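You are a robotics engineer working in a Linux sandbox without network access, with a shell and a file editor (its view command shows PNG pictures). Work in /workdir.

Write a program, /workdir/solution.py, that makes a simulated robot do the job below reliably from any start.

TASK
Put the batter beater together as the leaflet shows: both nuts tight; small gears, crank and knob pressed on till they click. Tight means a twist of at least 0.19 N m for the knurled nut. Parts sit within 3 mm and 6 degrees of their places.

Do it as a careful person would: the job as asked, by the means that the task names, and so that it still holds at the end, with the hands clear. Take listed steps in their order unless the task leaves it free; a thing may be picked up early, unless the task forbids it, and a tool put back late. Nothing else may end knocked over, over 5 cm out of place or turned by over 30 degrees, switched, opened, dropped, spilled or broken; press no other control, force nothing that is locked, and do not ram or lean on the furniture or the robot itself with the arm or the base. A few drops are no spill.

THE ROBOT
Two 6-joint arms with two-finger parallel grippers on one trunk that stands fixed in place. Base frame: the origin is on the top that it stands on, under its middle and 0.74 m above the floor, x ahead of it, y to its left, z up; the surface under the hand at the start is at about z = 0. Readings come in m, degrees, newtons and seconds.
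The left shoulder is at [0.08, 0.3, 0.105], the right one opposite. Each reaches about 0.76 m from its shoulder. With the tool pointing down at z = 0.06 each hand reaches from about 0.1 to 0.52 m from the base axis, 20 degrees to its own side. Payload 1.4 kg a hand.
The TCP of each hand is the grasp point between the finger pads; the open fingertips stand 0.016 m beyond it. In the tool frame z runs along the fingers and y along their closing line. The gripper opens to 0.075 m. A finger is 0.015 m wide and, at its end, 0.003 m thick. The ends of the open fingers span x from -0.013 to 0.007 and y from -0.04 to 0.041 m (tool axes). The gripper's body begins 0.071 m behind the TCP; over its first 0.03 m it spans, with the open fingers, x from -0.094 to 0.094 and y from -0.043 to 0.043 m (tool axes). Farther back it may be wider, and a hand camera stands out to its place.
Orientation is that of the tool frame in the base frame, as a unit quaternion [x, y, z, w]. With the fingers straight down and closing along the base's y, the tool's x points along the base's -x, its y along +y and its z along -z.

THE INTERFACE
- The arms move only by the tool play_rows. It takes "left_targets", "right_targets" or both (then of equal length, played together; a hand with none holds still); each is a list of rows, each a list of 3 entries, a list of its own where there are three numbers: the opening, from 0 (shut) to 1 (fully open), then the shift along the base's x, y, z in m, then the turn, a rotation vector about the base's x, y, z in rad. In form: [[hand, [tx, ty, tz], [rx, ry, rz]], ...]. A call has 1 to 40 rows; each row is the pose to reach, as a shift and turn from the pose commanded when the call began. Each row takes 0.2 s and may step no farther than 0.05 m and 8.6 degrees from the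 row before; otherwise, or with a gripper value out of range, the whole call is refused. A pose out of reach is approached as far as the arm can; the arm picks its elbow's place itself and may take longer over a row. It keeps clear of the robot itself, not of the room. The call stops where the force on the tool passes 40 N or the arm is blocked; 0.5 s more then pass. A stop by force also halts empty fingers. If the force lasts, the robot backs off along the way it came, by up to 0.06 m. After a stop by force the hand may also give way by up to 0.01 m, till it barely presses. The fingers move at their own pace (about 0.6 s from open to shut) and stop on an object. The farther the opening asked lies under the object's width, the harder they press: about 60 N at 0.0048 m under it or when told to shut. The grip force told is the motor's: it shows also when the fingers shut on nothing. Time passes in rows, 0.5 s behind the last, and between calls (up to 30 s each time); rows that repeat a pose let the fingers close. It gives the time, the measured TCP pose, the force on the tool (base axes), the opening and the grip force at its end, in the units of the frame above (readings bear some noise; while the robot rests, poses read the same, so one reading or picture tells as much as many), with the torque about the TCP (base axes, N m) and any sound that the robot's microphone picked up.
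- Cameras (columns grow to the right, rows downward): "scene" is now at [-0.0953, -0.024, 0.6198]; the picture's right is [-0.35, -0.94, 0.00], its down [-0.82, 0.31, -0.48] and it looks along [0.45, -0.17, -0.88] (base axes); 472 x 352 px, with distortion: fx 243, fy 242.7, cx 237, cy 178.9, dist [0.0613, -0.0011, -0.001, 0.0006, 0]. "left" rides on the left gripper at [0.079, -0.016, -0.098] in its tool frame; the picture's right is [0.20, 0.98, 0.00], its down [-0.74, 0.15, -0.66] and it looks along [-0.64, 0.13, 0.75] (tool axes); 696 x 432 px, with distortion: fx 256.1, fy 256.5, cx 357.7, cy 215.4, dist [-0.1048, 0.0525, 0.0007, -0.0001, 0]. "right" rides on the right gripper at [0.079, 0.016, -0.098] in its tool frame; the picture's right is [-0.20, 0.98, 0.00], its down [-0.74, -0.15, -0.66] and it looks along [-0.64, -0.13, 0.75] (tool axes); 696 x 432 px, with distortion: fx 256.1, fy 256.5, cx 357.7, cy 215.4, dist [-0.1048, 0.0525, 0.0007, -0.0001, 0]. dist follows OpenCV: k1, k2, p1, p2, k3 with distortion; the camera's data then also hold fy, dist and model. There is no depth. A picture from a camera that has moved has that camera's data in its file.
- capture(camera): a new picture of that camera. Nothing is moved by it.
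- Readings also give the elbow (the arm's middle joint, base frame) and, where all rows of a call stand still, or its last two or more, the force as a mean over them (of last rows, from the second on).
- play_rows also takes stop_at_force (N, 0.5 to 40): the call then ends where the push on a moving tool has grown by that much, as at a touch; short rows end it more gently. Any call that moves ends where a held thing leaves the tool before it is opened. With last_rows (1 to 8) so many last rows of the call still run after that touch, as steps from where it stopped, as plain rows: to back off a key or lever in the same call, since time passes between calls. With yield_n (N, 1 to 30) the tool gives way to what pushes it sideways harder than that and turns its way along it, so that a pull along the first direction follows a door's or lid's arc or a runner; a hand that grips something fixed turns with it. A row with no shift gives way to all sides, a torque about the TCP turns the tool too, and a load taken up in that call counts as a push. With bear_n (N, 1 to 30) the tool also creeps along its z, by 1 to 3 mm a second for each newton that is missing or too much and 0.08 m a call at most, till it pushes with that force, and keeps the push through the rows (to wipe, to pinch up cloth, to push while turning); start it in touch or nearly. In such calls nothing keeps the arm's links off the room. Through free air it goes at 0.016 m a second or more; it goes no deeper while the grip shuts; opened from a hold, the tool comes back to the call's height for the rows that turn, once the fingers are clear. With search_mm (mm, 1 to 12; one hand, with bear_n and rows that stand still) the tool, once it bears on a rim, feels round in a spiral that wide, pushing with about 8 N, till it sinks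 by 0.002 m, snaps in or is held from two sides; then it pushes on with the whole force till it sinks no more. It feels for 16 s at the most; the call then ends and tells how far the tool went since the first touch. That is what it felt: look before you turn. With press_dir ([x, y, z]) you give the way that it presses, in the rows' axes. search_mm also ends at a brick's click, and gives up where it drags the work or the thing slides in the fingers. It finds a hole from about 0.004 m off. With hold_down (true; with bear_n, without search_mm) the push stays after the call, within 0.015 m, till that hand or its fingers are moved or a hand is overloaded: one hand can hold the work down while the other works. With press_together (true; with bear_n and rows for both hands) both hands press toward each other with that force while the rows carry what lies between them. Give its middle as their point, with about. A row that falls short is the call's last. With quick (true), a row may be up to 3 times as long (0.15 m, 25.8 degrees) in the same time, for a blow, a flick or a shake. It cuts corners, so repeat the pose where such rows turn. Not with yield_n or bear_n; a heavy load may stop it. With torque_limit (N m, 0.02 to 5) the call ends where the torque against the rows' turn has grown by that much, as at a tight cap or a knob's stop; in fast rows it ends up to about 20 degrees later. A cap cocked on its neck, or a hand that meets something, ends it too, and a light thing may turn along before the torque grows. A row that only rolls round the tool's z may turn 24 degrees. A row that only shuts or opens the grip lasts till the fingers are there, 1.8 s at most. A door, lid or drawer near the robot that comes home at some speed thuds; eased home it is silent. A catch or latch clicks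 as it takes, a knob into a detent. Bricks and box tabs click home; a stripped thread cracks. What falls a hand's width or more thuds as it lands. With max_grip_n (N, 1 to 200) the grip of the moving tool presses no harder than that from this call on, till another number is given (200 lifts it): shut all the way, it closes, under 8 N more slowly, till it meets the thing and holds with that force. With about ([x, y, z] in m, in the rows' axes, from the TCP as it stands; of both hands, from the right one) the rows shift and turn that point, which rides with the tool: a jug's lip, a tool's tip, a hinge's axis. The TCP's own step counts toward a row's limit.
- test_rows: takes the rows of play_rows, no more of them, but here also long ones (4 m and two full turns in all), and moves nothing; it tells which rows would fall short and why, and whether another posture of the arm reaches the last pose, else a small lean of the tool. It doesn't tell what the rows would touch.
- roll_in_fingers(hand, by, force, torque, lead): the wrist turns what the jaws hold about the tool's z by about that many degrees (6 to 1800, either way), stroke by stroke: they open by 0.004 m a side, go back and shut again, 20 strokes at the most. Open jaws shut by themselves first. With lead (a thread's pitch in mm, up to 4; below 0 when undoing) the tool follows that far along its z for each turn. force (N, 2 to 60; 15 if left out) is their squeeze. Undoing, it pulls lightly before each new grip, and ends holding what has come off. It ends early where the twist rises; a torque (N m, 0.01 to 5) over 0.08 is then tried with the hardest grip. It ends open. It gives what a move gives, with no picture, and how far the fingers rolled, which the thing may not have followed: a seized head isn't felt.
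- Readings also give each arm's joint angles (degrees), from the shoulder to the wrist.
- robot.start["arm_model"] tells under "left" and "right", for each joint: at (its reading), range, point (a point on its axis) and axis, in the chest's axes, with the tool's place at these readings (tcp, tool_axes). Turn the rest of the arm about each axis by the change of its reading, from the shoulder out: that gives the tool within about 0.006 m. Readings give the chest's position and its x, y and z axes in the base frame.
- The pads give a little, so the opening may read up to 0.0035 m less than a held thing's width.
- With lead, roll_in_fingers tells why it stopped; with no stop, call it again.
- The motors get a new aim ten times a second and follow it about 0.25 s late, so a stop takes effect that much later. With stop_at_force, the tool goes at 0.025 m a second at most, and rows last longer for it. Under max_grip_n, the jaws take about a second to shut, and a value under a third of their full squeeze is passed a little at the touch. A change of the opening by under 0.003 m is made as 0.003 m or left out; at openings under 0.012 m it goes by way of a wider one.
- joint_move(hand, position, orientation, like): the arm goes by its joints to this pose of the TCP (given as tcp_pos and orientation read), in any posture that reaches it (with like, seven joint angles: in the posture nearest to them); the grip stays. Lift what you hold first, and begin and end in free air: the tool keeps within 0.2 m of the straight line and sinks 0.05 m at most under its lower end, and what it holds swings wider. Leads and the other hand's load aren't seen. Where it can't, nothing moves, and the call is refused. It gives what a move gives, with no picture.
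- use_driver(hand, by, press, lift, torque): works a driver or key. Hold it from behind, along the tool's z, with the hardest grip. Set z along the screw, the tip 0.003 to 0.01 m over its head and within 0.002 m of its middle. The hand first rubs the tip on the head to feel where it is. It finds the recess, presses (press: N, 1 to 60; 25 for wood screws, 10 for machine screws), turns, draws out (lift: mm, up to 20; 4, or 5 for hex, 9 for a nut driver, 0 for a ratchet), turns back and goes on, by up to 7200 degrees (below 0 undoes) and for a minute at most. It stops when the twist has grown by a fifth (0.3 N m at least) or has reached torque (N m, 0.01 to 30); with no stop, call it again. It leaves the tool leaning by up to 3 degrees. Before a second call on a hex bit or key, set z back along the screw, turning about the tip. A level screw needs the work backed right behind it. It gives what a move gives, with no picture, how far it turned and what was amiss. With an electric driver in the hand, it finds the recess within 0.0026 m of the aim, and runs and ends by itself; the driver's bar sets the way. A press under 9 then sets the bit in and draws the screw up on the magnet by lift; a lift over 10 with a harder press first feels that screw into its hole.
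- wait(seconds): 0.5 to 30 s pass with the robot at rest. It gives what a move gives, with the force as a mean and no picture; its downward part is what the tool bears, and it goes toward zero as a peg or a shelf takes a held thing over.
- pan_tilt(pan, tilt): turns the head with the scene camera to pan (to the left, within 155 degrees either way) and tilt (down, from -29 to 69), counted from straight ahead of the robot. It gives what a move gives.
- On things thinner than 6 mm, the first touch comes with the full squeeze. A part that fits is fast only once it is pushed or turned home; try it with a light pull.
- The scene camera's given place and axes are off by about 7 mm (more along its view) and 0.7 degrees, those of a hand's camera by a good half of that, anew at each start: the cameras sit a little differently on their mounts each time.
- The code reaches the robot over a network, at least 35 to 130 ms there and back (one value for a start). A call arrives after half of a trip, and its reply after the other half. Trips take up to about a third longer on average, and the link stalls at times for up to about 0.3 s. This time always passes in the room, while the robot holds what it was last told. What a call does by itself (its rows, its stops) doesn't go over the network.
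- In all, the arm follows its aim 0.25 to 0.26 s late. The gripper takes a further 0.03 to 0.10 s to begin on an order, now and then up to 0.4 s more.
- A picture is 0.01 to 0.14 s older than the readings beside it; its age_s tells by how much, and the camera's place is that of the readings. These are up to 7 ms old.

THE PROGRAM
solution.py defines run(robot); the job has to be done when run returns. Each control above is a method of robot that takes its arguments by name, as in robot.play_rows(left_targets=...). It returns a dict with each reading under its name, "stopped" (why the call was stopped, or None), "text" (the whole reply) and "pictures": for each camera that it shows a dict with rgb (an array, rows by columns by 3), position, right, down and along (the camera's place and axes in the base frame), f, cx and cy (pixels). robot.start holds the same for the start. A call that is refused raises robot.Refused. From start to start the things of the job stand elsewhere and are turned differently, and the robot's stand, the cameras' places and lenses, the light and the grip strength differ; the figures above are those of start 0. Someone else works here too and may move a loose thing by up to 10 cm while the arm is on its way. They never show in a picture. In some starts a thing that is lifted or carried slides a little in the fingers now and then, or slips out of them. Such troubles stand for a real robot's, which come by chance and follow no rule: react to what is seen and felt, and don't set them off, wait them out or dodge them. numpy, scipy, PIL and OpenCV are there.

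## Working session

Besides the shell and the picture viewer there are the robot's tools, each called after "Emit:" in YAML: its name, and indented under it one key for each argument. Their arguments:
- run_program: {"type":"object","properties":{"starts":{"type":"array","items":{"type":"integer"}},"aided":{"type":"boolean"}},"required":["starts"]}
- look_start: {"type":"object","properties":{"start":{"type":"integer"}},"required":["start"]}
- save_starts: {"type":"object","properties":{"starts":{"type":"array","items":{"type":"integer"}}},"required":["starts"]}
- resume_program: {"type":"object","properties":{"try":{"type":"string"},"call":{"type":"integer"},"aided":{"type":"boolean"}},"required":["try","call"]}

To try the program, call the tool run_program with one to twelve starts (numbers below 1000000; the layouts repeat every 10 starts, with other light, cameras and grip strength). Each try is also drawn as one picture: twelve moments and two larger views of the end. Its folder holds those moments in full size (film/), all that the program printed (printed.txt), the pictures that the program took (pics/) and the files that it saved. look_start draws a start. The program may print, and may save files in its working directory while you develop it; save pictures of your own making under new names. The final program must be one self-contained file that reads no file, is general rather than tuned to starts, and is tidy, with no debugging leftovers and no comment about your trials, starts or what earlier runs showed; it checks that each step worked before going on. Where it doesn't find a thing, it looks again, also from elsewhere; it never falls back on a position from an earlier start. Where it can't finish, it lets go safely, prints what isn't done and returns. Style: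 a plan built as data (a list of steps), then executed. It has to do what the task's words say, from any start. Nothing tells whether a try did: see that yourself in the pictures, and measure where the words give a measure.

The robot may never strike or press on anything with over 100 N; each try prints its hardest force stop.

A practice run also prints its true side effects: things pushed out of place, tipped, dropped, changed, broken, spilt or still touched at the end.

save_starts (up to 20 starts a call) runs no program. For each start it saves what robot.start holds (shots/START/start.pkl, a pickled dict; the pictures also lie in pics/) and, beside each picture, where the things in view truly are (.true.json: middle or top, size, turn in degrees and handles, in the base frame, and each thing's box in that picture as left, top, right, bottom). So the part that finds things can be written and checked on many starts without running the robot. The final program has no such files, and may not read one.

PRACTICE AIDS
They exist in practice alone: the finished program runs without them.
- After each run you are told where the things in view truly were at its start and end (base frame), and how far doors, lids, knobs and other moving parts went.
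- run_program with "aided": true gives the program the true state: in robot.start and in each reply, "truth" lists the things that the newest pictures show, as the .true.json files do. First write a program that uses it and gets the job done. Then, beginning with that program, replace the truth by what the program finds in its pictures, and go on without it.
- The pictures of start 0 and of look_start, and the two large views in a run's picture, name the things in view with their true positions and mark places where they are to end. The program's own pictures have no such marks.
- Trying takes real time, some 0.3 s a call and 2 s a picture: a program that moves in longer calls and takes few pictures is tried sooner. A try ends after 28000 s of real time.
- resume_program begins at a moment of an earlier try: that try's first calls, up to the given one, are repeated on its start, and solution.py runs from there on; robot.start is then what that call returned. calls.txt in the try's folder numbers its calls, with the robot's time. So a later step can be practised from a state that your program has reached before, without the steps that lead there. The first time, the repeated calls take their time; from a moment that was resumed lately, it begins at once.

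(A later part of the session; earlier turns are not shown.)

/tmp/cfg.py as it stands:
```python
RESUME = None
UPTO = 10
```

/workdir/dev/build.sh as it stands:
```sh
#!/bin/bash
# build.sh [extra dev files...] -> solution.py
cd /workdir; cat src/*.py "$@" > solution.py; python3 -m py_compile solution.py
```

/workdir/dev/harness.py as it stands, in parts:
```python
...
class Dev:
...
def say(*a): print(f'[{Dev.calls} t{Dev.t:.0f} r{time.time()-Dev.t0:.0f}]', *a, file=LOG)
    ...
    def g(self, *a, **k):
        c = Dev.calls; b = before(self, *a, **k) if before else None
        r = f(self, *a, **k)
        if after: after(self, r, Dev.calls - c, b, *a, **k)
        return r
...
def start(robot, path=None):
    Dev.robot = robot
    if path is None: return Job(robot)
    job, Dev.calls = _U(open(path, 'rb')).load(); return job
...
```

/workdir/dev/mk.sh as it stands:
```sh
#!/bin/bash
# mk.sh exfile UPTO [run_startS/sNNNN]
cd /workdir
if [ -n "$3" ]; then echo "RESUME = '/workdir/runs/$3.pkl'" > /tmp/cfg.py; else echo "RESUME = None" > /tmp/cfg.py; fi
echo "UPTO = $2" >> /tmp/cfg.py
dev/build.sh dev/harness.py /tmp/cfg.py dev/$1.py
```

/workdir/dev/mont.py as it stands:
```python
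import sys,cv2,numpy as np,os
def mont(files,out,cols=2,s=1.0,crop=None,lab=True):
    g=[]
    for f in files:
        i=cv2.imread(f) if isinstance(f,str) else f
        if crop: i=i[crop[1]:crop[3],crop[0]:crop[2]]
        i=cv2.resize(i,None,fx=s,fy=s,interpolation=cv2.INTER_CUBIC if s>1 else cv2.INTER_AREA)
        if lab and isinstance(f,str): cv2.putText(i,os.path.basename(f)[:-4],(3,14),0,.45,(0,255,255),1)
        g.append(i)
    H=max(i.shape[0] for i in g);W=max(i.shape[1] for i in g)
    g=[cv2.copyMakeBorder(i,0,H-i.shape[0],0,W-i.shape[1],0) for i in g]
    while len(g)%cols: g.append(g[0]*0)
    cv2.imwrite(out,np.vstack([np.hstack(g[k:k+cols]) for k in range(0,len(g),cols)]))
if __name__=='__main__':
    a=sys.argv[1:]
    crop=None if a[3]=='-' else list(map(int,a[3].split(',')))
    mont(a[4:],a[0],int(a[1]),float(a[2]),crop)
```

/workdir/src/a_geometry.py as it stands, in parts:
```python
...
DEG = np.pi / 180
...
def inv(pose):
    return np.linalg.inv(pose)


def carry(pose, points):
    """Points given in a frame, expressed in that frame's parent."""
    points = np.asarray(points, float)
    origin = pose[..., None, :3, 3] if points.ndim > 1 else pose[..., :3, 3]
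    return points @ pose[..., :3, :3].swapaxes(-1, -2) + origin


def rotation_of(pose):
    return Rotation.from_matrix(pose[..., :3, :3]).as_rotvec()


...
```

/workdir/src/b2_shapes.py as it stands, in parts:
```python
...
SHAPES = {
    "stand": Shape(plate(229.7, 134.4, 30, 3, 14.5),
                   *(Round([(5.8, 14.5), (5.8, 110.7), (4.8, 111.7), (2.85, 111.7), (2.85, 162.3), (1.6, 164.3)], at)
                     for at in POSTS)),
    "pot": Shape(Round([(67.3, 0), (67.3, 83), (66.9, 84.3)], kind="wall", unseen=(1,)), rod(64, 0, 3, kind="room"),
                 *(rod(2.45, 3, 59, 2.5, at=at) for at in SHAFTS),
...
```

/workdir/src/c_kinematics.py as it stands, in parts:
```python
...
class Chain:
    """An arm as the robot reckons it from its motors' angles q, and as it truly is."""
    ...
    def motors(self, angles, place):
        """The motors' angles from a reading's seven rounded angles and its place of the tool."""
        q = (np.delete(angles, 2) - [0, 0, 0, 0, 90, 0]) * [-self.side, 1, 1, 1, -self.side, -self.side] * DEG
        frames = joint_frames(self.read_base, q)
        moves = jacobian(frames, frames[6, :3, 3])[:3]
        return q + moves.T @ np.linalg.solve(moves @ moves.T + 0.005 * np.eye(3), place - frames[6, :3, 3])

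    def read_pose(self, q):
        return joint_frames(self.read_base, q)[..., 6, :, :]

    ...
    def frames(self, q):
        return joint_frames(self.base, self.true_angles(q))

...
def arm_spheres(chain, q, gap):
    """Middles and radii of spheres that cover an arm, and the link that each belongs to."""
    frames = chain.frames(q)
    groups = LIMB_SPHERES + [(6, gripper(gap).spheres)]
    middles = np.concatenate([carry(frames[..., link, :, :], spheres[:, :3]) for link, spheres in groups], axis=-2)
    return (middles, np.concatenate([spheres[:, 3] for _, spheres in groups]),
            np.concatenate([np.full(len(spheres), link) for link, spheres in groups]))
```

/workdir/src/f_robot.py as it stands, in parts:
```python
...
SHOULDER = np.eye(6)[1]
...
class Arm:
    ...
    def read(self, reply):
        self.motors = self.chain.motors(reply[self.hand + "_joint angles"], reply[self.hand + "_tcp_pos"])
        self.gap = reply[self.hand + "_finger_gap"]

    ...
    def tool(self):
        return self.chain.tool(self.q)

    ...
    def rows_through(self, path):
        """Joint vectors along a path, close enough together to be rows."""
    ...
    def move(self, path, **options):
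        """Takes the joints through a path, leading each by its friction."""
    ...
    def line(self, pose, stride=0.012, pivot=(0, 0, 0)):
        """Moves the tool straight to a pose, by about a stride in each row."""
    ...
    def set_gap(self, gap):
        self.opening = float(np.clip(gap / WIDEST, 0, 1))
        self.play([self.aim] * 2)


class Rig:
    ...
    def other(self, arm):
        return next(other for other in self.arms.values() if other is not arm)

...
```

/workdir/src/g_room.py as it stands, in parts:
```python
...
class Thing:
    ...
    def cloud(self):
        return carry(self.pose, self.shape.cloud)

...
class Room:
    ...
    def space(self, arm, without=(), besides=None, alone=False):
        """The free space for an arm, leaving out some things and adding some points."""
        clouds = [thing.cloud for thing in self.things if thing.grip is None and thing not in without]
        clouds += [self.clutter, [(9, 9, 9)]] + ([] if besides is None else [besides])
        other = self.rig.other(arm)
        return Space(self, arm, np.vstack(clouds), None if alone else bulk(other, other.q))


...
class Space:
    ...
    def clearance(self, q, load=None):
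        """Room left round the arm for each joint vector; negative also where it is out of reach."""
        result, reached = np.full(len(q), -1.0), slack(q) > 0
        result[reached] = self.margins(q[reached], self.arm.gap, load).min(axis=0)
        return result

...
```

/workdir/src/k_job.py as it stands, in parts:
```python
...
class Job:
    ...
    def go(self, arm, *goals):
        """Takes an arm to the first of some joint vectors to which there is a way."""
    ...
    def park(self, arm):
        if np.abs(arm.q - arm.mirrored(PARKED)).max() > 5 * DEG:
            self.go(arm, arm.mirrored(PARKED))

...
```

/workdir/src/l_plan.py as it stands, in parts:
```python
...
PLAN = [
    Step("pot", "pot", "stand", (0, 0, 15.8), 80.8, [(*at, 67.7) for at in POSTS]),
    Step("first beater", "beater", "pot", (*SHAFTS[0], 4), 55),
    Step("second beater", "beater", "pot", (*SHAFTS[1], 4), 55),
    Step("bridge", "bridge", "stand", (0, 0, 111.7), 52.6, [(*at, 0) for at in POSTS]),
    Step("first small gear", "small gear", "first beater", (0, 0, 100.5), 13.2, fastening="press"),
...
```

```bash
cd /workdir; grep -v glance runs/018_start0/log.txt | cut -c1-330 | grep -B14 Traceback; echo; cut -c1-170 runs/018_start3/log.txt | head -32; echo;  cut -c1-170 runs/018_start8/log.txt | head -36
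```

```text
[167 t345 r647]   height 48.0 of 52.6 [-0.5  0.5 47.2] [0.5 0.5 0.1]
[167 t345 r647]   height 48.0 of 52.6 [-0.5  0.5 47.2] [0.5 0.5 0.1]
[168 t346 r648]   height 25.0 of 52.6 [-0.9 -0.7 24.6] [ 0.4  0.3 -0.2]
[169 t348 r650]   height 1.7 of 52.6 [0.1 0.5 1.3] [0.3 0.2 0.1]
[169 t348 r650]   height 1.7 of 52.6 [0.1 0.5 1.3] [0.3 0.2 0.1]
[170 t349 r652]   push [-0. -0. -2.] () moved [ 0.9  0.5 -0.3] F [0.3, -0.3, -0.4] M [-0.03, -0.13, -0.04]
[174 t352 r656] CHECK bridge [-0.1  0.8 -0.2] [ 1.7 -0.2 -0.6] bridge[264, -140, 123]y-18.0t1
[174 t352 r656] SAVED bridge
[174 t352 r656] STEP first small gear
[175 t361 r664] TAKE small gear right p10 w14.8 at [352.5  42.2   9. ] up 1.00
[180 t372 r672]   poise 1x miss 1.6 -> 0.6 h [3.8] bias [ 0.03 -0.35 -0.1   0.04  0.14 -0.06]
[183 t376 r674]   dip 3x left -0.8 dq [ 0.17  0.74 -0.21  0.22  0.11 -0.  ]
[184 t378 r675]   took gap 21.7 off [-1.1  0.  -0.5] [ 0.1 -0.3 -0. ]
[185 t378 r676] TEXT play_rows stops so far: 1, the hardest at 40 N / stopped in row 2 (right hand): the force on the tool passed its limit at 40 N (the readings are from after the stop); the commanded pose is now the measured one
[185 t378 r676] Traceback (most recent call last):

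[52 t84 r398] SAVED survey
[52 t84 r398] lacks []
[52 t84 r398] STEP pot
[52 t84 r399] TAKE pot right p40 w2.0 at [263.2 278.   42. ] up 1.00
[55 t95 r407]   glance pot 1.45 moved [ 0.1 -0.8  0.1] [-0.2  0.1 -0.5] cams r[-0.   0.4 -0.9] | 
[57 t101 r410]   poise 1x miss 1.6 -> 0.1 h [7.4] bias [ 0.   -0.14  0.08 -0.07  0.03  0.03]
[59 t105 r413]   dip 2x left -1.4 dq [ 0.04  0.53  0.68 -0.39 -0.01  0.01]
[60 t106 r414]   took gap 3.3 off [-0.8  0.  -1.4] [ 0.3 -0.  -0.2]
[62 t108 r417]   glance pot 1.34 moved [ 0.8  0.5 -0.3] [ 1.6 -1.4 -1.2] cams r[0. 0. 0.] | 
[63 t114 r427] TEXT play_rows right hand out of reach, approached as far as the arm can: row 12 (row 12: the arm would meet the other arm; short by 0.037 m and 8.0 degree
[64 t120 r435] TEXT play_rows 
[66 t120 r438]   glance pot 1.24 moved [0.3 0.  1.2] [ 0.4  0.5 -0.4] cams l[-0.4 -0.6 -0.6] r[0. 0. 0.] | sta1.06
[69 t132 r451]   poise 3x miss 267.6 -> 259.8 h [215.2 138.8] bias [1.3 1.3 1.3 1.3 1.3 1.3]
[71 t132 r454]   glance pot 1.21 moved [-0.1  0.1  0.2] [ 0.1  0.1 -0. ] cams l[-0.3 -0.3 -0.5] r[0. 0. 0.] | sta1.06
[74 t145 r469]   poise 3x miss 260.1 -> 248.8 h [202.7 130.1] bias [2.6 2.6 2.6 2.6 2.6 2.6]
[76 t145 r472]   glance pot 1.08 moved [-0.   0.   0.1] [0.2 0.1 0.1] cams l[-0.2 -0.2 -0.4] r[ 0.1  0.1 -0.3] | sta1.04
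[79 t158 r486]   poise 3x miss 248.6 -> 237.4 h [185.1 118.2] bias [3.9 3.9 3.9 3.9 3.9 3.9]
[80 t160 r488]   dip 1x left 102.0 dq [ 0.14  0.9   5.16  3.13  0.1  -0.6 ]
[80 t160 r488]   height 197.3 of 80.8 [  4.4 176.5 186. ] [33.8 -4.9 34.2]
[81 t164 r492]   rub () off [-18.2 148.4 139.2]
[81 t164 r492]   height 244.2 of 80.8 [ 10.1 192.5 228.5] [39.4 -9.6 34.9]
[82 t168 r496]   rub () off [-18.  147.1 139.5]
[82 t168 r496]   height 242.4 of 80.8 [  9.9 191.1 226.8] [39.4 -9.5 34.9]
[83 t170 r499] TEXT play_rows right hand out of reach, approached as far as the arm can: row 2 (row 2: the arm would meet the other arm; short by 0.019 m and 5.0 degrees)
[85 t170 r502]   glance pot 0.97 moved [-1.8  0.   1.4] [ 1.  -0.4  1.5] cams l[-0.1 -0.2 -0.4] r[-0.4 -0.  -0.2] | sta1.00
[86 t175 r509] TEXT play_rows 
[88 t180 r515] TEXT play_rows right hand out of reach, approached as far as the arm can: row 1 (row 1: the arm would meet the other arm; short by 0.004 m and 2.0 degrees)
[88 t180 r515]   poise 3x miss 263.7 -> 272.7 h [174.5 103.7] bias [5.2 5.2 2.6 5.2 5.2 5.2]
[90 t180 r518]   glance pot 0.96 moved [-0.3  0.   0.1] [0.5 0.2 0.4] cams l[-0.2 -0.2 -0.2] r[ 0.   0.  -0.1] | sta0.79
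[91 t182 r521] TEXT play_rows right hand out of reach, approached as far as the arm can: row 1 (row 1: the arm would meet the other arm; short by 0.007 m and 3.0 degrees)
[92 t183 r522] TEXT play_rows right hand out of reach, approached as far as the arm can: row 1 (row 1: the arm would meet the other arm; short by 0.006 m and 3.0 degrees)
[93 t184 r524] TEXT play_rows right hand out of reach, approached as far as the arm can: row 1 (row 1: the arm would meet the other arm; short by 0.007 m and 3.0 degrees)

[52 t80 r406] SAVED survey
[52 t80 r406] lacks []
[52 t80 r406] STEP pot
[52 t80 r406] TAKE pot left p30 w2.0 at [240.4 485.8  41.3] up 1.00
[55 t84 r411]   glance pot 1.20 moved [-0.6 -0.1 -0. ] [ 0.1 -0.1  1. ] cams l[-0.  -0.1  0.1] | 
[57 t90 r414]   poise 1x miss 2.5 -> 0.6 h [8.4] bias [ 0.2   0.03 -0.08  0.08  0.16  0.11]
[58 t91 r415]   dip 1x left -0.3 dq [ 0.25  2.78 -0.16  0.17  0.25  0.1 ]
[59 t93 r416]   took gap 2.8 off [-0.4 -0.  -0.5] [-0.2 -0.3  0.2]
[61 t94 r421]   glance pot 1.17 moved [-0.5 -0.2  0.1] [-1.7 -0.1  0.5] cams l[0. 0. 0.] | 
[65 t108 r443]   glance pot 1.28 moved [ 0.5 -0.1 -0.8] [-0.1  0.1  0.3] cams l[ 0.2 -0.9  0.3] r[-0.8  1.3 -2.9] | sta0.74
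[68 t121 r455]   poise 3x miss 3.3 -> 2.1 h [7.2 8.4] bias [-0.01 -0.18 -0.23 -0.28 -0.08  0.15]
[70 t121 r459]   glance pot 1.36 moved [-1.7  0.2 -0.4] [-0.1  0.5 -1.2] cams l[-0.4 -1.1  0.6] r[ 0.5  1.8 -1.6] | sta0.72
[72 t130 r469]   poise 2x miss 2.6 -> 0.4 h [8.5 9.5] bias [ 0.25 -0.25 -0.33 -0.32  0.02  0.17]
[74 t130 r472]   glance pot 1.35 moved [-0.2  0.2 -0.3] [ 0.1 -0.1 -0.2] cams l[ 0.1 -0.9  0.6] r[ 0.4  1.3 -1.5] | sta0.77
[75 t133 r475]   dip 1x left 0.4 dq [-0.3   3.76 -0.27  0.12 -0.21 -0.11]
[75 t133 r475]   height 74.2 of 80.8 [ 0.4 -0.4 73.3] [ 1.5 -0.6 -0.2]
[75 t133 r475]   height 74.2 of 80.8 [ 0.4 -0.4 73.3] [ 1.5 -0.6 -0.2]
[75 t133 r475]   height 74.2 of 80.8 [ 0.4 -0.4 73.3] [ 1.5 -0.6 -0.2]
[76 t135 r477]   height 54.8 of 80.8 [ 1.4 -1.  54.6] [-0.4  0.2  0.3]
[77 t137 r479]   height 34.2 of 80.8 [ 0.5 -1.2 34. ] [-0.4  0.1  0.3]
[78 t139 r481]   height 22.2 of 80.8 [-2.4 -4.3 21.6] [-1.1  0.4 -0.2]
[79 t143 r486]   rub (-0.0,) off [ 1.6 -0.3  1.1]
[79 t143 r486]   height 18.6 of 80.8 [-0.5 -2.2 18.3] [-0.5  0.2 -0.2]
[80 t144 r488]   height 7.1 of 80.8 [-2.  -4.   6.7] [-1.   0.3  0. ]
[81 t148 r493]   rub (0.0,) off [ 2.5 -1.1  3.8]
[81 t148 r493]   height 6.1 of 80.8 [-1.2 -3.5  5.9] [-0.8  0.1 -0. ]
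[82 t152 r498]   rub (-0.0,) off [ 2.6 -0.9  5. ]
[82 t152 r498]   height 6.5 of 80.8 [-1.1 -3.7  6.1] [-0.9  0.3  0.1]
[83 t156 r503]   rub (0.0,) off [ 2.6 -0.9  4.4]
[83 t156 r503]   height 6.2 of 80.8 [-1.  -3.7  5.9] [-0.9  0.2  0. ]
[84 t160 r508]   rub (-0.0,) off [ 2.5 -1.2  4.6]
[84 t160 r508]   height 6.3 of 80.8 [-1.5 -3.5  5.9] [-0.8  0.3 -0.1]
[85 t163 r513]   rub (0.0,) off [ 2.6 -0.5  4.5]
[85 t163 r513]   height 6.2 of 80.8 [-0.7 -3.6  5.9] [-0.9  0.2  0.1]
[86 t167 r518]   rub (-0.0,) off [ 2.7 -1.   4.6]
[86 t167 r518]   height 6.0 of 80.8 [-1.  -3.8  5.8] [-0.9  0.1 -0.1]
```

```bash
cd /workdir; ls runs/018_start8/film; python3 - <<'E'
import cv2,numpy as np
a=[cv2.imread(f'runs/018_start{s}/film.png') for s in (0,8)]
print([x.shape for x in a])
h=a[0].shape[0]
cv2.imwrite('v/t.png',np.vstack([x[int(h*.56):] for x in a]))
E
```

```text
00_0s.png
01_13s.png
02_33s.png
03_47s.png
04_62s.png
05_75s.png
06_80s.png
07_91s.png
08_108s.png
09_126s.png
10_152s.png
11_171s.png
[(1000, 1280, 3), (1000, 1280, 3)]
```

View /workdir/v/t.png

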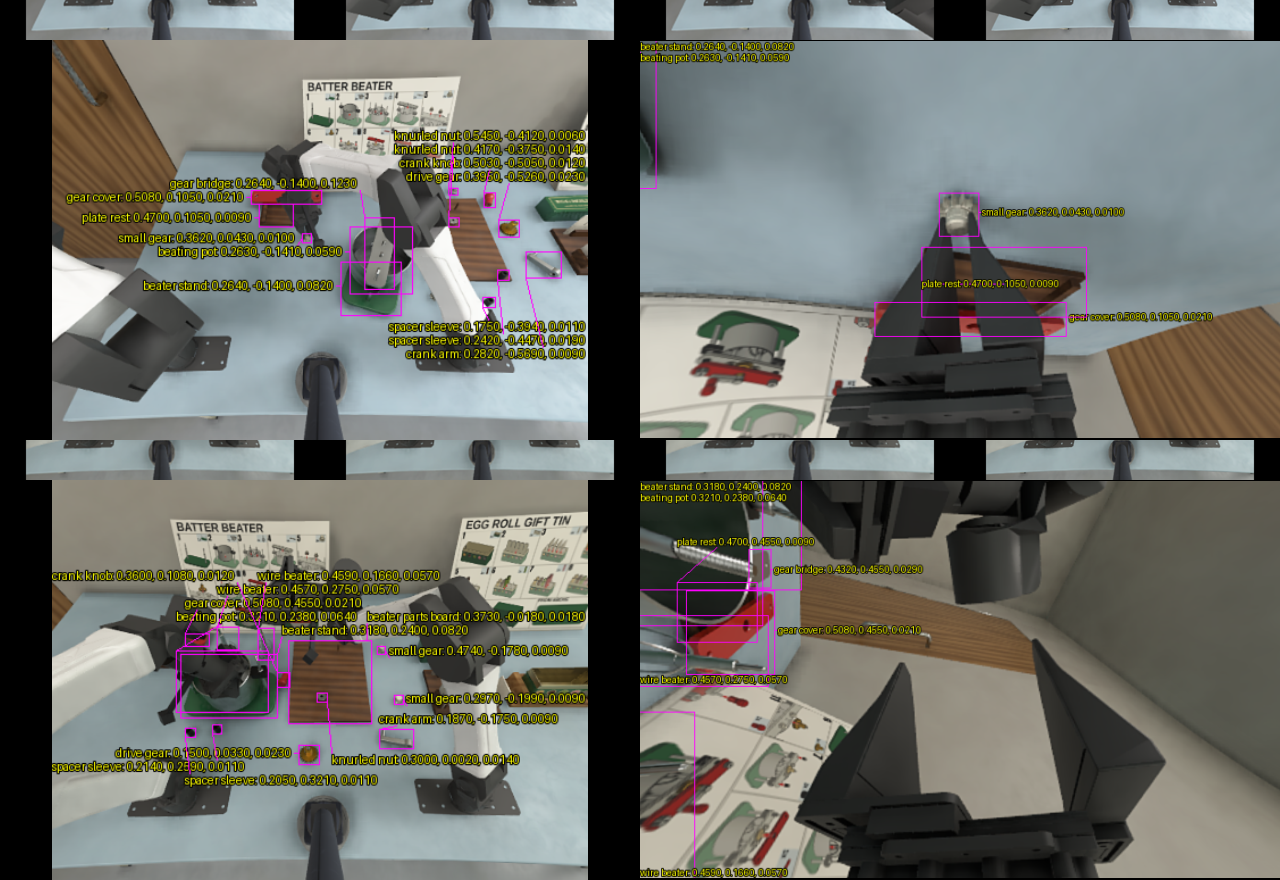

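```bash
cd /workdir; cat dev/lib.py | head -30; cat > dev/st.py <<'E'
# load a saved state offline: from st import *; job=load('018_start0/s0185')
import sys,glob,pickle,numpy as np,time
G={'__name__':'<run_path>'}
src=''.join(open(f).read() for f in sorted(glob.glob('/workdir/src/*.py')))
exec(compile(src,'src','exec'),G); globals().update({k:v for k,v in G.items() if k!='__name__'})
np.set_printoptions(precision=2, suppress=True, linewidth=200)
class _U(pickle.Unpickler):
    def persistent_load(self, p):
        return None if p[0]=='robot' else SHAPES[p[1]] if p[0]=='shape' else G[p[1]] if p[0]=='class' else next(s for s in PLAN if s.name==p[1])
def load(p): return _U(open(f'/workdir/runs/{p}.pkl','rb')).load()[0]
def rec(r): return pickle.load(open(f'/workdir/runs/{r}/rec.pkl','rb'))
def mm(v): return np.round(np.asarray(v)*1e3,1)
def dev6(P): return f'{mm(P[:3,3])} {np.round(rotation_of(P)/DEG,1)}'
def nearest(job,arm,q=None):
    mid,rad,links=arm_spheres(arm.chain,arm.q if q is None else q,arm.gap); out=[]
    for t in job.room.things:
        if t.grip is None:
            d,i=cKDTree(t.cloud).query(mid); k=np.argmin(d-rad); out.append((mm(d[k]-rad[k]),t.kind,links[k],mm(carry(inv(arm.tool),mid[k])),mm(carry(inv(t.pose),t.cloud[i[k]]))))
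    return sorted(out,key=lambda o:o[0])[:3]
E
cat > /tmp/a.py <<'E'
import sys; sys.path.insert(0,'/workdir/dev')
from st import *
job=load('018_start0/s0185'); arm=job.rig.arms['right']
for c,h,q0,a0,path,b,q1,gap,ld in rec('018_start0')[-9:]:
    print(c,h,'q',q1/DEG,'lag',(path[-1]-q1)/DEG,mm(gap),'z',mm(arm.chain.tool(q1)[2,3]))
print(*nearest(job,arm),sep='\n'); print(arm.grasp.touch)
job=load('018_start8/s0087'); arm=job.rig.arms['left']
for c,h,q0,a0,path,b,q1,gap,ld in rec('018_start8')[-12:]:
    print(c,h,'q',q1/DEG,'lag',(path[-1]-q1)/DEG,mm(gap),'z',mm(arm.chain.tool(q1)[2,3]))
print(*nearest(job,arm),sep='\n')
E
python3 /tmp/a.py
```

```text
import os,sys,glob,pickle,time,json
os.environ.setdefault('OMP_NUM_THREADS','1')
sys.path.insert(0,'/workdir/dev')
for _f in sorted(glob.glob('/workdir/src/*.py')):
    exec(compile(open(_f).read(),_f,'exec'))
from mont import mont
np.set_printoptions(precision=3,suppress=True,linewidth=170)
def load(run): return pickle.load(open(f'/workdir/runs/{run}/log.pkl','rb'))
def overlay(fit,picture,s=3,box=None,numbers=None,margin=25,flip=True,gam=.8,dots=True):
    views=fit.views;fit.views=[v for v in views if v[0] is picture]
    tr=list(fit.trace(range(len(fit.things)) if numbers is None else numbers));fit.views=views
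    if not tr and box is None: return None
    if box is None:
        px=np.vstack([t['pixels'] for t in tr]);box=np.r_[px.min(0)-margin,px.max(0)+margin]
    x0,y0,x1,y1=box
    if s>20: s=s/max(x1-x0,y1-y0)
    i=cv2.warpAffine(np.ascontiguousarray(picture.rgb[...,::-1]),np.array([[s,0,-x0*s],[0,s,-y0*s]],float),(int((x1-x0)*s),int((y1-y0)*s)),flags=cv2.INTER_CUBIC)
    i=(255*(i/255.)**gam).astype(np.uint8)
    for t in tr if dots else []:
        for p,r in zip(t['pixels'],t['rows']):
            cv2.circle(i,tuple(int(v) for v in (p-[x0,y0])*s*16),14,(0,255,0) if r[6]>.5 else (255,0,255),-1,cv2.LINE_AA,4)
    return np.ascontiguousarray(i[::-1,::-1]) if flip and picture.camera!='scene' else i
def Pic(c,d,j,g):
    p=Picture(c,d);p.joints=j;p.gaps=g;p.lags={h:np.zeros(6) for h in HANDS};return p
def old_pictures(run):
    """Pictures of an early log with joints from the picture's pose."""
    L=load(run);ch={h:Chain(h) for h in HANDS};off={}
    for h in HANDS:
        d=[(Picture(h,l['pic']).pose@inv(ch[h].mount))[:3,3]-l['state'][h+'_tcp_pos'] for l in L if l['cam']==h]
        off[h]=np.mean(d,0) if d else np.zeros(3)
176 right q [-36.64 -32.5  112.61  62.71 -52.38 -94.7 ] lag [-0.16  0.38 -0.05 -0.08 -0.72 -0.62] 28.7 z 258.3
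177 right q [48.12 42.73 57.09 69.47  0.59 21.1 ] lag [0.1  0.27 0.37 0.09 0.47 0.12] 28.7 z 70.2
179 right q [47.53 43.08 63.59 62.3   0.99 20.6 ] lag [-0.12  0.23  1.63 -1.02  0.52 -0.18] 28.7 z 39.0
180 right q [47.79 42.33 67.31 58.99  0.8  20.9 ] lag [ 0.03 -0.56 -0.15  0.06  0.21 -0.08] 28.7 z 28.3
181 right q [47.85 42.43 67.41 59.09  0.88 20.91] lag [-0.03  0.79 -0.25 -0.04  0.13 -0.09] 28.7 z 27.2
182 right q [47.82 42.45 67.4  59.07  0.89 20.9 ] lag [ 0.    1.09 -0.24 -0.02  0.12 -0.09] 28.7 z 27.1
183 right q [47.89 43.13 67.12 59.21  0.9  20.9 ] lag [-0.07  0.74  0.04 -0.16  0.11 -0.08] 28.7 z 23.2
184 right q [47.86 43.14 67.08 59.26  0.88 20.91] lag [-0.04  0.73  0.08 -0.21  0.14 -0.09] 21.7 z 23.3
185 right q [47.71 42.85 66.48 59.31  1.19 20.9 ] lag [ 0.07  0.5  -9.49 10.49 -0.19 -0.12] 13.3 z 28.1
(np.float64(36.7), 'pot', np.int64(6), array([  80.,  -16., -104.]), array([-7.5, 66.9, 83. ]))
(np.float64(60.4), 'small gear', np.int64(0), array([ 401.9, -144.9,  -88. ]), array([-11.9,  -1.3,   8. ]))
(np.float64(66.3), 'stand', np.int64(1), array([ 251.5,  -97.7, -258.5]), array([-91.8,  -1.5, 164.3]))
[-0.    0.    0.01]
76 left q [-14.38 -21.62 119.81  63.24  20.68  37.6 ] lag [-0.02 -1.   -0.09 -2.14 -0.02  0.01] 2.8 z 141.5
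77 left q [-14.79 -21.79 124.61  58.59  20.49  37.3 ] lag [-0.21  0.28 -0.31 -1.8  -0.55  0.27] 2.8 z 120.8
78 left q [-15.01 -21.92 127.99  54.72  20.61  37.5 ] lag [-0.03  0.48  0.96 -2.67 -0.68  0.79] 2.6 z 106.9
79 left q [-14.69 -21.7  128.08  54.98  20.69  37.7 ] lag [ 0.05 -0.5  -0.77 -1.16 -0.26  0.21] 2.6 z 105.4
80 left q [-15.11 -21.68 131.21  51.28  20.4   37.1 ] lag [ 0.04  0.57  1.11 -2.93 -0.49  0.4 ] 2.6 z 92.0
81 left q [-14.92 -21.61 131.06  51.47  20.42  37.3 ] lag [ 0.26 -0.35 -0.47 -1.19 -0.    0.59] 2.6 z 92.4
82 left q [-14.82 -21.7  131.12  51.42  20.52  37.29] lag [ 0.16 -0.23 -0.31 -1.38 -0.1   0.59] 2.6 z 92.5
83 left q [-14.87 -21.67 131.13  51.39  20.45  37.29] lag [ 0.21 -0.28 -0.41 -1.24 -0.03  0.6 ] 2.6 z 92.3
84 left q [-14.82 -21.57 131.04  51.51  20.61  37.4 ] lag [ 0.16 -0.36 -0.26 -1.45 -0.2   0.49] 2.6 z 92.4
85 left q [-14.76 -21.65 131.12  51.46  20.54  37.4 ] lag [ 0.1  -0.28 -0.36 -1.36 -0.13  0.49] 2.6 z 92.3
86 left q [-14.9  -21.65 131.15  51.38  20.4   37.4 ] lag [ 0.24 -0.29 -0.37 -1.31  0.02  0.48] 2.6 z 92.1
87 left q [-14.74 -21.68 131.18  51.35  20.63  37.4 ] lag [ 0.08 -0.25 -0.34 -1.34 -0.22  0.49] 2.6 z 92.2
(np.float64(44.9), 'stand', np.int64(6), array([-65. ,  15.6, -62. ]), array([-90.2,   2. , 162.3]))
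(np.float64(85.1), 'sleeve', np.int64(6), array([ 4.6, -2.1, 14.6]), array([ 4.2, -6.3, 20.8]))
(np.float64(95.5), 'sleeve', np.int64(0), array([ 189.7, -117.3,  -47.3]), array([-7.5, -1.5, 20.8]))
```

```bash
cd /workdir; grep -A200 "STEP drive" runs/018_start1/log.txt | grep -v "^ " | uniq | cut -c1-150 | grep -v "poise\|push" | awk '/STEP first sleeve/{s=1} /STEP cover/{s=0} !s' | head -70; ls runs/018_start1/*cover*
```

```text
[236 t514 r891] STEP drive gear
[237 t521 r897] TAKE drive gear right p20 w17.8 at [ 484.2 -146.8   22.4] up 1.00
[240 t525 r902]   glance drive gear 1.16 moved [-0.1 -1.1  0.1] [ 0.1 -0.1  0. ] cams r[-0.2  0.3 -0.6] | 
[244 t534 r908]   dip 2x left 1.0 dq [-0.09  0.69  0.2  -0.09  0.02 -0.12]
[245 t535 r910]   took gap 16.9 off [-1.1  0.   0.6] [ 0.2 -0.  -0.1]
[247 t537 r913]   glance drive gear 1.09 moved [ 0.4  0.2 -0.9] [-0.6 -0.2  0.1] cams r[0. 0. 0.] | 
[251 t546 r929]   glance drive gear 1.05 moved [-0.3 -0.2  0.5] [ 0.3 -0.2 -0.1] cams l[-0.2  0.5 -1.3] r[ 0.5 -0.3  0.1] | sta0.88 pot1.02 bea0.74 be
[254 t552 r937]   glance drive gear 1.10 moved [ 0.3  0.  -0.4] [ 0.2 -0.  -0.1] cams l[-0.1  0.1 -1.3] r[0.1 0.  0.9] | sta0.85 pot1.04 bea0.74 bea0.
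[255 t555 r940]   dip 1x left 3.5 dq [ 0.12  2.36 -0.03  0.02  0.2   0.04]
[255 t555 r940]   height 10.0 of 14.5 [-1.1 -0.6 10. ] [-0.3 -0.9  0.1]
[256 t556 r943]   height 10.5 of 14.5 [-1.6  0.4 10.5] [1.6 1.  0.2]
[257 t561 r953]   rub (-0.3490658503988659,) off [-0.2  0.4 -1. ]
[257 t561 r953]   height 4.5 of 14.5 [-0.5 -0.3  4.5] [-0.9 -0.   0.3]
[258 t562 r956]   height 1.7 of 14.5 [-0.7 -0.3  1.7] [0.1 0.8 0.2]
[263 t567 r965]   glance drive gear 1.09 moved [ 0.6  0.2 -0.1] [-0.2  0.1 -0. ] cams l[ 0.  -0.  -1.6] r[-0.1  0.2  0.9] | sta0.84 pot1.16 bea0.68 be
[263 t567 r965] CHECK drive gear [ 0.6  0.2 -0.1] [-0.2  0.1 -0. ] bridge[320, -69, 123]y-88.0t1 gear[320, -69, 142]y-78.0t1 gear[319, -36, 130]y20.0t
[263 t567 r965] SAVED drive gear
[320 t690 r1118] STEP cover
[321 t700 r1126] TAKE cover left p30 w50.0 at [504.4 152.5  20.9] up 1.00
[324 t705 r1131]   glance cover 1.22 moved [-0.6  1.6  0.2] [-0.   0.  -0.1] cams l[-0.3 -0.3 -2.7] | 
[329 t718 r1143]   dip 2x left -1.6 dq [ 0.08  1.33 -0.11 -0.03  0.12  0.01]
[330 t720 r1145]   took gap 49.6 off [-0.1 -0.  -1.8] [-0.2 -0.1  0.1]
[332 t721 r1148]   glance cover 0.93 moved [-1.6 -0.  -0.1] [-0.7  0.2  0.4] cams l[0. 0. 0.] | 
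[334 t729 r1157] TEXT play_rows right hand out of reach, approached as far as the arm can: row 10 (row 10: the arm would meet the other arm; short by 
[336 t729 r1161]   glance cover 0.93 moved [-0.   0.   0.1] [-0.6  0.   0.3] cams l[0.2 0.4 0.4] r[ 0.8 -0.5  0.2] | sta0.45 pot0.54 bea0.08 bea0.00 b
[337 t735 r1166] TEXT play_rows 
[339 t735 r1170]   glance cover 1.03 moved [-0.1 -0.  -0.3] [ 0.8 -0.1 -0.5] cams l[-0.2 -0.4 -2.2] r[ 1.3 -0.1  1.8] | sta0.77 pot0.88 bea0.29 bea0.0
[343 t744 r1183]   glance cover 0.84 moved [-0.4 -0.1 -0.3] [-0.5 -0.4  0.4] cams l[-0.1  1.2 -0.6] r[ 1.2 -0.4  2.6] | sta0.77 pot1.00 bea0.23 bea0.0
[346 t755 r1195]   dip 1x left 10.9 dq [-0.24  0.85 -0.26  0.01  0.02 -0.01]
[346 t755 r1195]   height 27.5 of 23.8 [ 1.8 -1.8 26.7] [ 0.4 -0.5 -0.3]
[347 t759 r1202]   rub () off [ 0.9 -0.4  7.9]
[347 t759 r1202]   height 26.9 of 23.8 [ 0.3  0.8 24.7] [ 0.5 -1.4 -0.2]
[348 t763 r1209]   rub () off [ 0.5 -0.6 10.1]
[348 t763 r1209]   height 27.0 of 23.8 [ 0.6  0.5 24.9] [ 0.7 -1.3 -0.2]
[351 t764 r1214]   glance cover 0.86 moved [0.2 0.  0.2] [ 0.2 -0.2 -0.2] cams l[-0.   1.2  0.4] r[ 1.6 -0.3  2.3] | sta0.77 pot0.91 bea0.23 bea0.00 b
[354 t770 r1223]   glance cover 0.85 moved [ 0.1  0.1 -0. ] [ 0.1  0.1 -0.2] cams l[-0.7  1.4 -0.4] r[ 1.3 -0.4  2.4] | sta0.61 pot0.98 bea0.22 bea0.0
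[358 t779 r1234]   glance cover 0.85 moved [-0.  -0.1  0. ] [ 0.  -0.   0.1] cams l[-0.2  1.  -0.6] r[ 1.4 -0.3  2.2] | sta0.62 pot1.00 bea0.23 bea0.0
[360 t786 r1242]   dip 1x left 10.4 dq [-0.27  0.51 -0.02 -0.12  0.03 -0.  ]
[360 t786 r1242]   height 27.1 of 23.8 [ 1.  -1.3 26.2] [ 0.5 -0.6 -0.2]
[361 t790 r1250]   rub () off [-0.4 -0.1  9.2]
[361 t790 r1250]   height 27.6 of 23.8 [ 0.1 -0.5 26. ] [ 0.5 -1.   0.1]
[362 t794 r1259]   rub () off [-0.6 -0.1 10.2]
[362 t794 r1259]   height 26.9 of 23.8 [ 0.  -0.7 25. ] [ 0.6 -1.2 -0.2]
[363 t798 r1269]   rub () off [-2.8  0.   9.1]
[363 t798 r1269]   height 26.9 of 23.8 [-0.1  0.1 24.9] [-0.3 -1.2  0.2]
[364 t802 r1280]   rub () off [ 2.2 -0.2  8.5]
[364 t802 r1280]   height 25.9 of 23.8 [ 0.1 -0.8 24.3] [ 0.8 -1.   0.1]
[365 t806 r1286]   rub () off [-0.5 -2.3  8.2]
[365 t806 r1286]   height 25.7 of 23.8 [-0.8 -0.6 24. ] [ 0.7 -1.1 -0. ]
[366 t809 r1293]   rub () off [-0.8  2.9  9.2]
[366 t809 r1293]   height 25.7 of 23.8 [-0.  -0.8 25. ] [ 0.6 -0.4  0. ]
[369 t810 r1299]   glance cover 0.96 moved [-0.1  0.   0.4] [-0.7 -1.   0.5] cams l[-1.3 -0.9 -0.8] r[1.9 0.2 2.5] | sta0.74 pot0.92 bea0.21 bea0.00 b
[372 t816 r1307]   glance cover 0.86 moved [-0.1 -0.  -0.3] [ 0.5 -0.1 -0.3] cams l[-0.1  2.4  0.3] r[ 1.5 -0.5  2.3] | sta0.65 pot1.03 bea0.22 bea0.0
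[375 t822 r1316]   glance cover 0.84 moved [-0. -0.  0.] [ 0. -0.  0.] cams l[ 0.1  1.6 -0.6] r[ 1.4 -0.4  2.2] | sta0.67 pot0.96 bea0.26 bea0.00 bri0
[378 t833 r1326]   dip 1x left 11.1 dq [-0.08  0.4  -0.   -0.11  0.02 -0.  ]
[378 t833 r1326]   height 27.7 of 23.8 [ 0.2 -0.5 26.9] [ 0.3 -0.5 -0.1]
[379 t836 r1332]   rub () off [-0.9  0.7  8.7]
[379 t836 r1332]   height 26.9 of 23.8 [-0.8 -1.  25.5] [ 0.4 -0.9 -0.2]
[380 t840 r1339]   rub () off [-0.1  1.3  9.3]
[380 t840 r1339]   height 25.8 of 23.8 [-1.4 -0.2 24.1] [ 0.4 -1.1 -0.1]
[381 t844 r1346]   rub () off [-4.3 -2.1  7.4]
[381 t844 r1346]   height 25.5 of 23.8 [-2.  -0.4 23.1] [-0.5 -1.5 -0.4]
[382 t848 r1354]   rub () off [2.9 5.2 7.9]
[382 t848 r1354]   height 24.5 of 23.8 [-1.2 -1.2 23.7] [ 0.8 -0.5  0.2]
[383 t852 r1362]   rub () off [ 3.  -2.8  6.5]
[383 t852 r1362]   height 24.8 of 23.8 [-1.3 -1.1 22.3] [ 0.7 -1.5  0. ]
[384 t856 r1369]   rub () off [-3.9  5.1  8.3]
[384 t856 r1369]   height 24.5 of 23.8 [-1.2 -0.  24.1] [-0.6 -0.3  0.3]
[385 t857 r1371] Traceback (most recent call last):
<run_path>.Trouble: the cover does not go onto its pins
runs/018_start1/g0324_cover.jpg
runs/018_start1/g0332_cover.jpg
runs/018_start1/g0336_cover.jpg
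runs/018_start1/g0339_cover.jpg
runs/018_start1/g0343_cover.jpg
runs/018_start1/g0351_cover.jpg
runs/018_start1/g0354_cover.jpg
runs/018_start1/g0358_cover.jpg
runs/018_start1/g0369_cover.jpg
runs/018_start1/g0372_cover.jpg
runs/018_start1/g0375_cover.jpg
```

```bash
cd /workdir; python3 - <<'E'
import cv2,numpy as np
a=[cv2.imread(f'runs/018_start1/g{s}_cover.jpg') for s in ('0343','0375')]
b=np.hstack([cv2.imread('runs/018_start2/g0222_smallgear.jpg'),cv2.imread('runs/018_start7/g0197_smallgear.jpg')])
cv2.imwrite('v/t.png',np.vstack([a[0],b]))
E
grep -h "would meet" runs/018_start*/log.txt | cut -c1-420 | head -3
```

```text
[334 t729 r1157] TEXT play_rows right hand out of reach, approached as far as the arm can: row 10 (row 10: the arm would meet the other arm; short by 0.013 m and 2.0 degrees)
[63 t114 r427] TEXT play_rows right hand out of reach, approached as far as the arm can: row 12 (row 12: the arm would meet the other arm; short by 0.037 m and 8.0 degrees)
[83 t170 r499] TEXT play_rows right hand out of reach, approached as far as the arm can: row 2 (row 2: the arm would meet the other arm; short by 0.019 m and 5.0 degrees)
```

View /workdir/v/t.png

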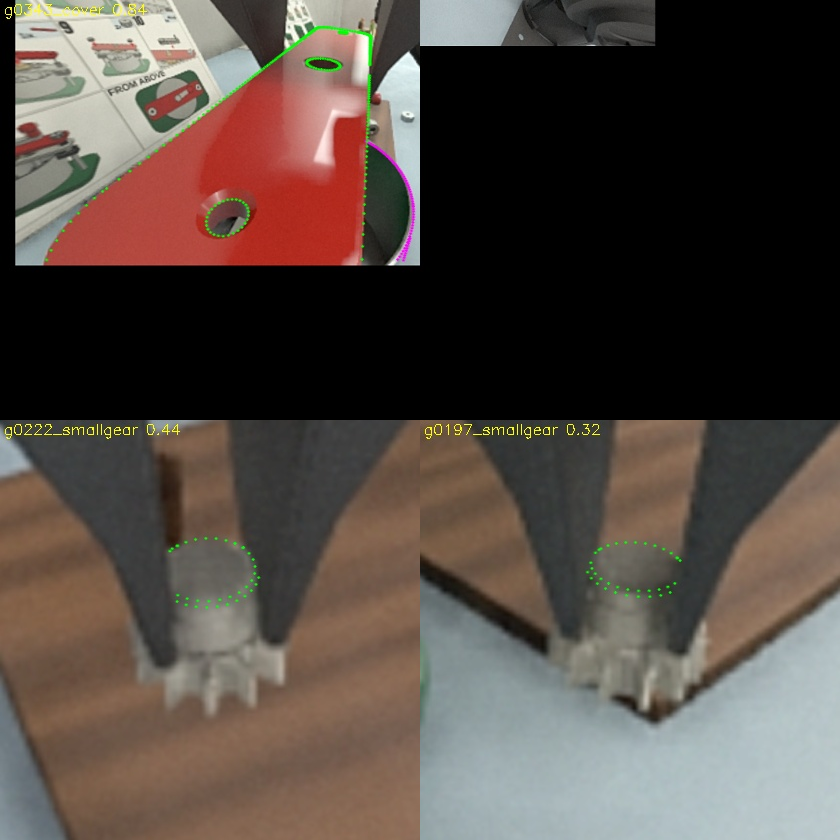

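```bash
cd /workdir; cat > /tmp/a.py <<'E'
import sys; sys.path.insert(0,'/workdir/dev')
from st import *
for run,s,call in (('018_start3','s0100',63),('018_start1','s0385',334)):
    job=load(run+'/'+s); R=rec(run)
    c,h,q0,a0,path,b,q1,gap,ld=[r for r in R if r[0]==call][0]
    o=[r for r in R if r[0]<call and r[1]!=h][-1]
    arm=job.rig.arms[h]; other=job.rig.other(arm); arm.aim=a0
    rows=arm.rows_through(path)
    print(run,len(rows),'other',o[6]/DEG,'reached',q1/DEG)
    for k in range(6,min(14,len(rows))):
        out=[]
        for true in (0,1):
            ca,cb=(arm.chain,other.chain) if true else (Chain(h),Chain(other.hand))
            m,r,l=arm_spheres(ca,rows[k],gap); m2,r2,l2=arm_spheres(cb,o[6],o[7])
            d=cdist(m,m2)-r[:,None]-r2; i,j=np.unravel_index(d.argmin(),d.shape)
            out.append((float(mm(d.min())),int(l[i]),int(l2[j]),mm(carry(inv(ca.frames(rows[k])[l[i]]),m[i])),mm(carry(inv(cb.frames(o[6])[l2[j]]),m2[j]))))
        print(k+1,rows[k]/DEG,out[0],out[1][0])
E
python3 /tmp/a.py
```

```text
018_start3 20 other [ 59.36 -35.33 104.84  74.98  -0.47  -0.21] reached [76.46 12.33 62.4  27.49  3.01 43.6 ]
7 [75.35 22.35 53.32 29.18 -5.36 22.88] (55.2, 6, 1, array([  80.,   16., -104.]), array([  0.,  -7., 267.])) 73.0
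8 [75.62 18.38 55.71 26.21 -3.46 29.27] (47.3, 6, 2, array([  80.,   16., -104.]), array([-36.,   0.,  24.])) 62.9
9 [75.9  14.4  58.1  23.24 -1.57 35.65] (39.1, 6, 2, array([  80.,   16., -104.]), array([-59.,   0.,  24.])) 57.0
10 [76.17 10.43 60.49 20.27  0.32 42.04] (38.2, 6, 2, array([  80.,   16., -104.]), array([-59.,   0.,  24.])) 51.4
11 [76.7  11.09 61.81 24.92  3.79 44.07] (30.8, 6, 2, array([  80.,   16., -104.]), array([-59.,   0.,   6.])) 46.8
12 [77.24 11.74 63.12 29.56  7.26 46.09] (27.6, 6, 2, array([  80.,   16., -104.]), array([-59.,   0.,   6.])) 44.9
13 [77.77 12.4  64.44 34.2  10.73 48.12] (26.2, 6, 2, array([  80.,   16., -104.]), array([-36.,   0.,   6.])) 41.9
14 [78.3  13.06 65.76 38.85 14.2  50.15] (23.3, 6, 1, array([  80.,   16., -104.]), array([  0.,  -7., 267.])) 41.4
018_start1 15 other [-51.28  27.3   57.53  69.24  17.79  34.8 ] reached [ 30.93 -15.92 115.7   84.13  10.47  70.6 ]
7 [  7.03 -20.88 113.51  81.97   8.07  52.42] (114.4, 6, 6, array([  80.,   16., -108.]), array([-65. , -37.9, -62. ])) 125.5
8 [ 16.67 -18.76 114.65  83.05   9.29  59.86] (103.9, 6, 6, array([ -44.,   -0., -164.]), array([-77., -26., -85.])) 104.1
9 [ 26.3  -16.65 115.79  84.13  10.52  67.29] (77.2, 6, 6, array([ -44.,    0., -164.]), array([-77., -26., -85.])) 77.4
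10 [ 35.93 -14.53 116.92  85.21  11.74  74.73] (58.0, 3, 6, array([ 1.,  0., 40.]), array([-77., -26., -85.])) 57.7
11 [ 40.8  -16.45 115.75  82.72  14.7   76.51] (57.9, 6, 6, array([ -44.,   -0., -164.]), array([-77., -26., -85.])) 58.1
12 [ 45.66 -18.37 114.57  80.23  17.65  78.29] (55.2, 6, 6, array([-54.7,  26. , -85. ]), array([-53.1, -37. , -49. ])) 53.6
13 [ 50.53 -20.29 113.39  77.74  20.6   80.07] (41.9, 6, 6, array([-77.,  26., -85.]), array([-65. , -37.9, -62. ])) 39.3
14 [ 55.39 -22.21 112.21  75.25  23.56  81.85] (36.7, 6, 6, array([-77.,  26., -85.]), array([-65. , -37.9, -62. ])) 33.9
```

```bash
cd /workdir; cat > dev/ex12.py <<'E'
def run(robot):
    job = start(robot, None); rig = job.rig; rng = np.random.default_rng(1); data = []
    for arm in rig.arms.values(): arm.move([arm.q - 28 * DEG * SHOULDER])
    for arm in rig.arms.values(): job.park(arm)
    L, R = rig.arms['left'], rig.arms['right']
    def rand(arm, lo, hi):
        while True:
            q = rng.uniform([-80, -45, 40, 0, -70, -110], [80, 45, 135, 86, 70, 110]) * DEG
            p = arm.chain.tool(q)[:3, 3]
            if (p > lo).all() and (p < hi).all(): return q
    def gapto(q):
        m, r, l = arm_spheres(R.chain, q, R.gap); m2, r2, l2 = arm_spheres(L.chain, L.aim, L.gap)
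        a, b = (r > .013) | (np.arange(len(r)) % 4 == 0), (r2 > .013) | (np.arange(len(r2)) % 4 == 0)
        return np.array([(cdist(x[a], m2[b]) - r[a, None] - r2[b]).min() for x in m])
    for k in range(14):
        if k == 7: L.set_gap(.02)
        while k:
            try:
                q = rand(L, (.15, -.15, .2), (.42, .25, .35))
                if job.room.space(L).clearance(q[None])[0] > .015: job.go(L, q); break
            except Trouble: pass
        n = 0; t0 = time.time()
        while n < 28 and time.time() - t0 < 40:
            q = rand(R, (.1, -.3, .1), (.5, .4, .45)); line = np.linspace(R.aim, q, 40); g = gapto(line)
            if g.min() > .0 or g[0] < .12: continue
            a, b = line[np.argmax(g < .12) - 1], line[np.argmax(g < 0)]
            qs = np.vstack([np.linspace(R.aim, a, 11)[1:], np.linspace(a, b, 31)[1:]]); s = R.chain.read_pose(R.aim)
            rows = [[1., (p[:3, 3] - s[:3, 3]).tolist(), rotation_of(p @ inv(s)).tolist()] for p in R.chain.read_pose(qs)]
            try: r = robot.test_rows(right_targets=rows)
            except robot.Refused as e: say('refused', e); continue
            if not data: say(r.keys(), r['text'])
            data.append((L.aim.copy(), L.motors.copy(), L.gap, qs, r['text'])); n += 1
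        pickle.dump(data, open('data.pkl', 'wb')); say(k, n)
E
dev/mk.sh ex12 0
```

```text
(no output)
```

Emit:
run_program:
  starts: [1]
  aided: true

```text
start 1: the program ran to its end; ended at 169 s after 359 calls; force stops 0; side effects: none; picture: runs/019_start1/film.png
truly, at the start (base frame, m): beater stand middle [0.319, -0.069, 0.082], turned -88.0 degrees; beating pot middle [0.271, 0.236, 0.043], turned -119.0 degrees; gear bridge middle [0.432, 0.155, 0.029], turned -90.0 degrees; drive gear middle [0.488, -0.143, 0.023], turned -82.0 degrees; gear cover middle [0.508, 0.155, 0.021], turned -90.0 degrees; wire beater middle [0.359, -0.479, 0.057], turned -35.0 degrees; spacer sleeve middle [0.496, -0.01, 0.011], turned -13.0 degrees; wire beater middle [0.49, -0.48, 0.057], turned -90.0 degrees; spacer sleeve middle [0.461, -0.022, 0.011], turned 178.0 degrees; crank arm middle [0.299, -0.283, 0.017], turned 18.0 degrees; crank knob middle [0.273, -0.392, 0.02], turned 3.0 degrees; small gear middle [0.193, -0.224, 0.009], turned 82.0 degrees; knurled nut middle [0.431, -0.487, 0.006], turned 161.0 degrees; small gear middle [0.154, -0.032, 0.009], turned -40.0 degrees; knurled nut middle [0.202, -0.364, 0.006], turned 43.0 degrees; short divider middle [0.288, -0.602, 0.051], turned 0.0 degrees
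truly, at the end (base frame, m): beater stand middle [0.319, -0.069, 0.082], turned -88.0 degrees; beating pot middle [0.271, 0.236, 0.043], turned -119.0 degrees; gear bridge middle [0.432, 0.155, 0.029], turned -90.0 degrees; drive gear middle [0.488, -0.143, 0.023], turned -82.0 degrees; gear cover middle [0.508, 0.155, 0.021], turned -90.0 degrees; wire beater middle [0.359, -0.479, 0.057], turned -35.0 degrees; spacer sleeve middle [0.496, -0.01, 0.011], turned -13.0 degrees; wire beater middle [0.49, -0.48, 0.057], turned -90.0 degrees; spacer sleeve middle [0.461, -0.022, 0.011], turned 178.0 degrees; crank arm middle [0.299, -0.283, 0.017], turned 18.0 degrees; crank knob middle [0.273, -0.392, 0.02], turned 3.0 degrees; small gear middle [0.193, -0.224, 0.009], turned 82.0 degrees; knurled nut middle [0.431, -0.487, 0.006], turned 161.0 degrees; small gear middle [0.154, -0.032, 0.009], turned -40.0 degrees; knurled nut middle [0.202, -0.364, 0.006], turned 43.0 degrees; short divider middle [0.288, -0.602, 0.051], turned 0.0 degrees
```

```bash
cd /workdir; cut -c1-600 runs/019_start1/log.txt | head -30; python3 -c "
import pickle
d=pickle.load(open('runs/019_start1/data.pkl','rb')); print(len(d))
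for x in d[::50]: print(x[-1][:400])"
```

```text
[4 t7 r4] dict_keys(['stopped', 'text', 'right hand would fall short', 'truth', 'pictures']) right hand would fall short: row 40 (row 40: the arm would meet the other arm; short by 0.003 m and 0.0 degrees; no clear posture reaches the last pose from here; it does with the tool turned by [10.0, 0.0, 11.0] degrees about the base axes)
[4 t7 r44] 0 5
[5 t39 r60] 1 28
[6 t47 r71] 2 28
[7 t53 r82] 3 28
[8 t59 r92] 4 28
[9 t65 r103] 5 28
[10 t71 r110] 6 28
[12 t81 r153] 7 0
[13 t114 r184] 8 28
[14 t125 r196] 9 28
[15 t132 r205] 10 28
[16 t137 r213] 11 28
[17 t143 r227] 12 28
[18 t150 r263] 13 28
341
right hand would fall short: row 40 (row 40: the arm would meet the other arm; short by 0.003 m and 0.0 degrees; no clear posture reaches the last pose from here; it does with the tool turned by [10.0, 0.0, 11.0] degrees about the base axes)
right hand would fall short: row 36, 37, 38, 39, 40 (row 36: the arm would meet the other arm; short by 0.006 m and 0.0 degrees; no clear posture reaches the last pose from here; it does with the tool turned by [9.0, -1.0, 12.0] degrees about the base axes)
every row is in reach
every row is in reach
right hand would fall short: row 39, 40 (row 39: the arm would meet the other arm; short by 0.007 m and 1.0 degrees; no clear posture reaches the last pose from here; it does with the tool turned by [4.0, 0.0, -14.0] degrees about the base axes)
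right hand would fall short: row 31, 32, 33, 34, 35, 36, 37, 38, 39, 40 (row 31: the arm would meet the other arm; short by 0.008 m and 1.0 degrees; no clear posture reaches the last pose from here)
right hand would fall short: row 36, 37, 38, 39, 40 (row 36: the arm would meet the other arm; short by 0.006 m and 1.0 degrees; no clear posture reaches the last pose from here; it does with the tool turned by [10.0, 3.0, 11.0] degrees about the base axes)
```

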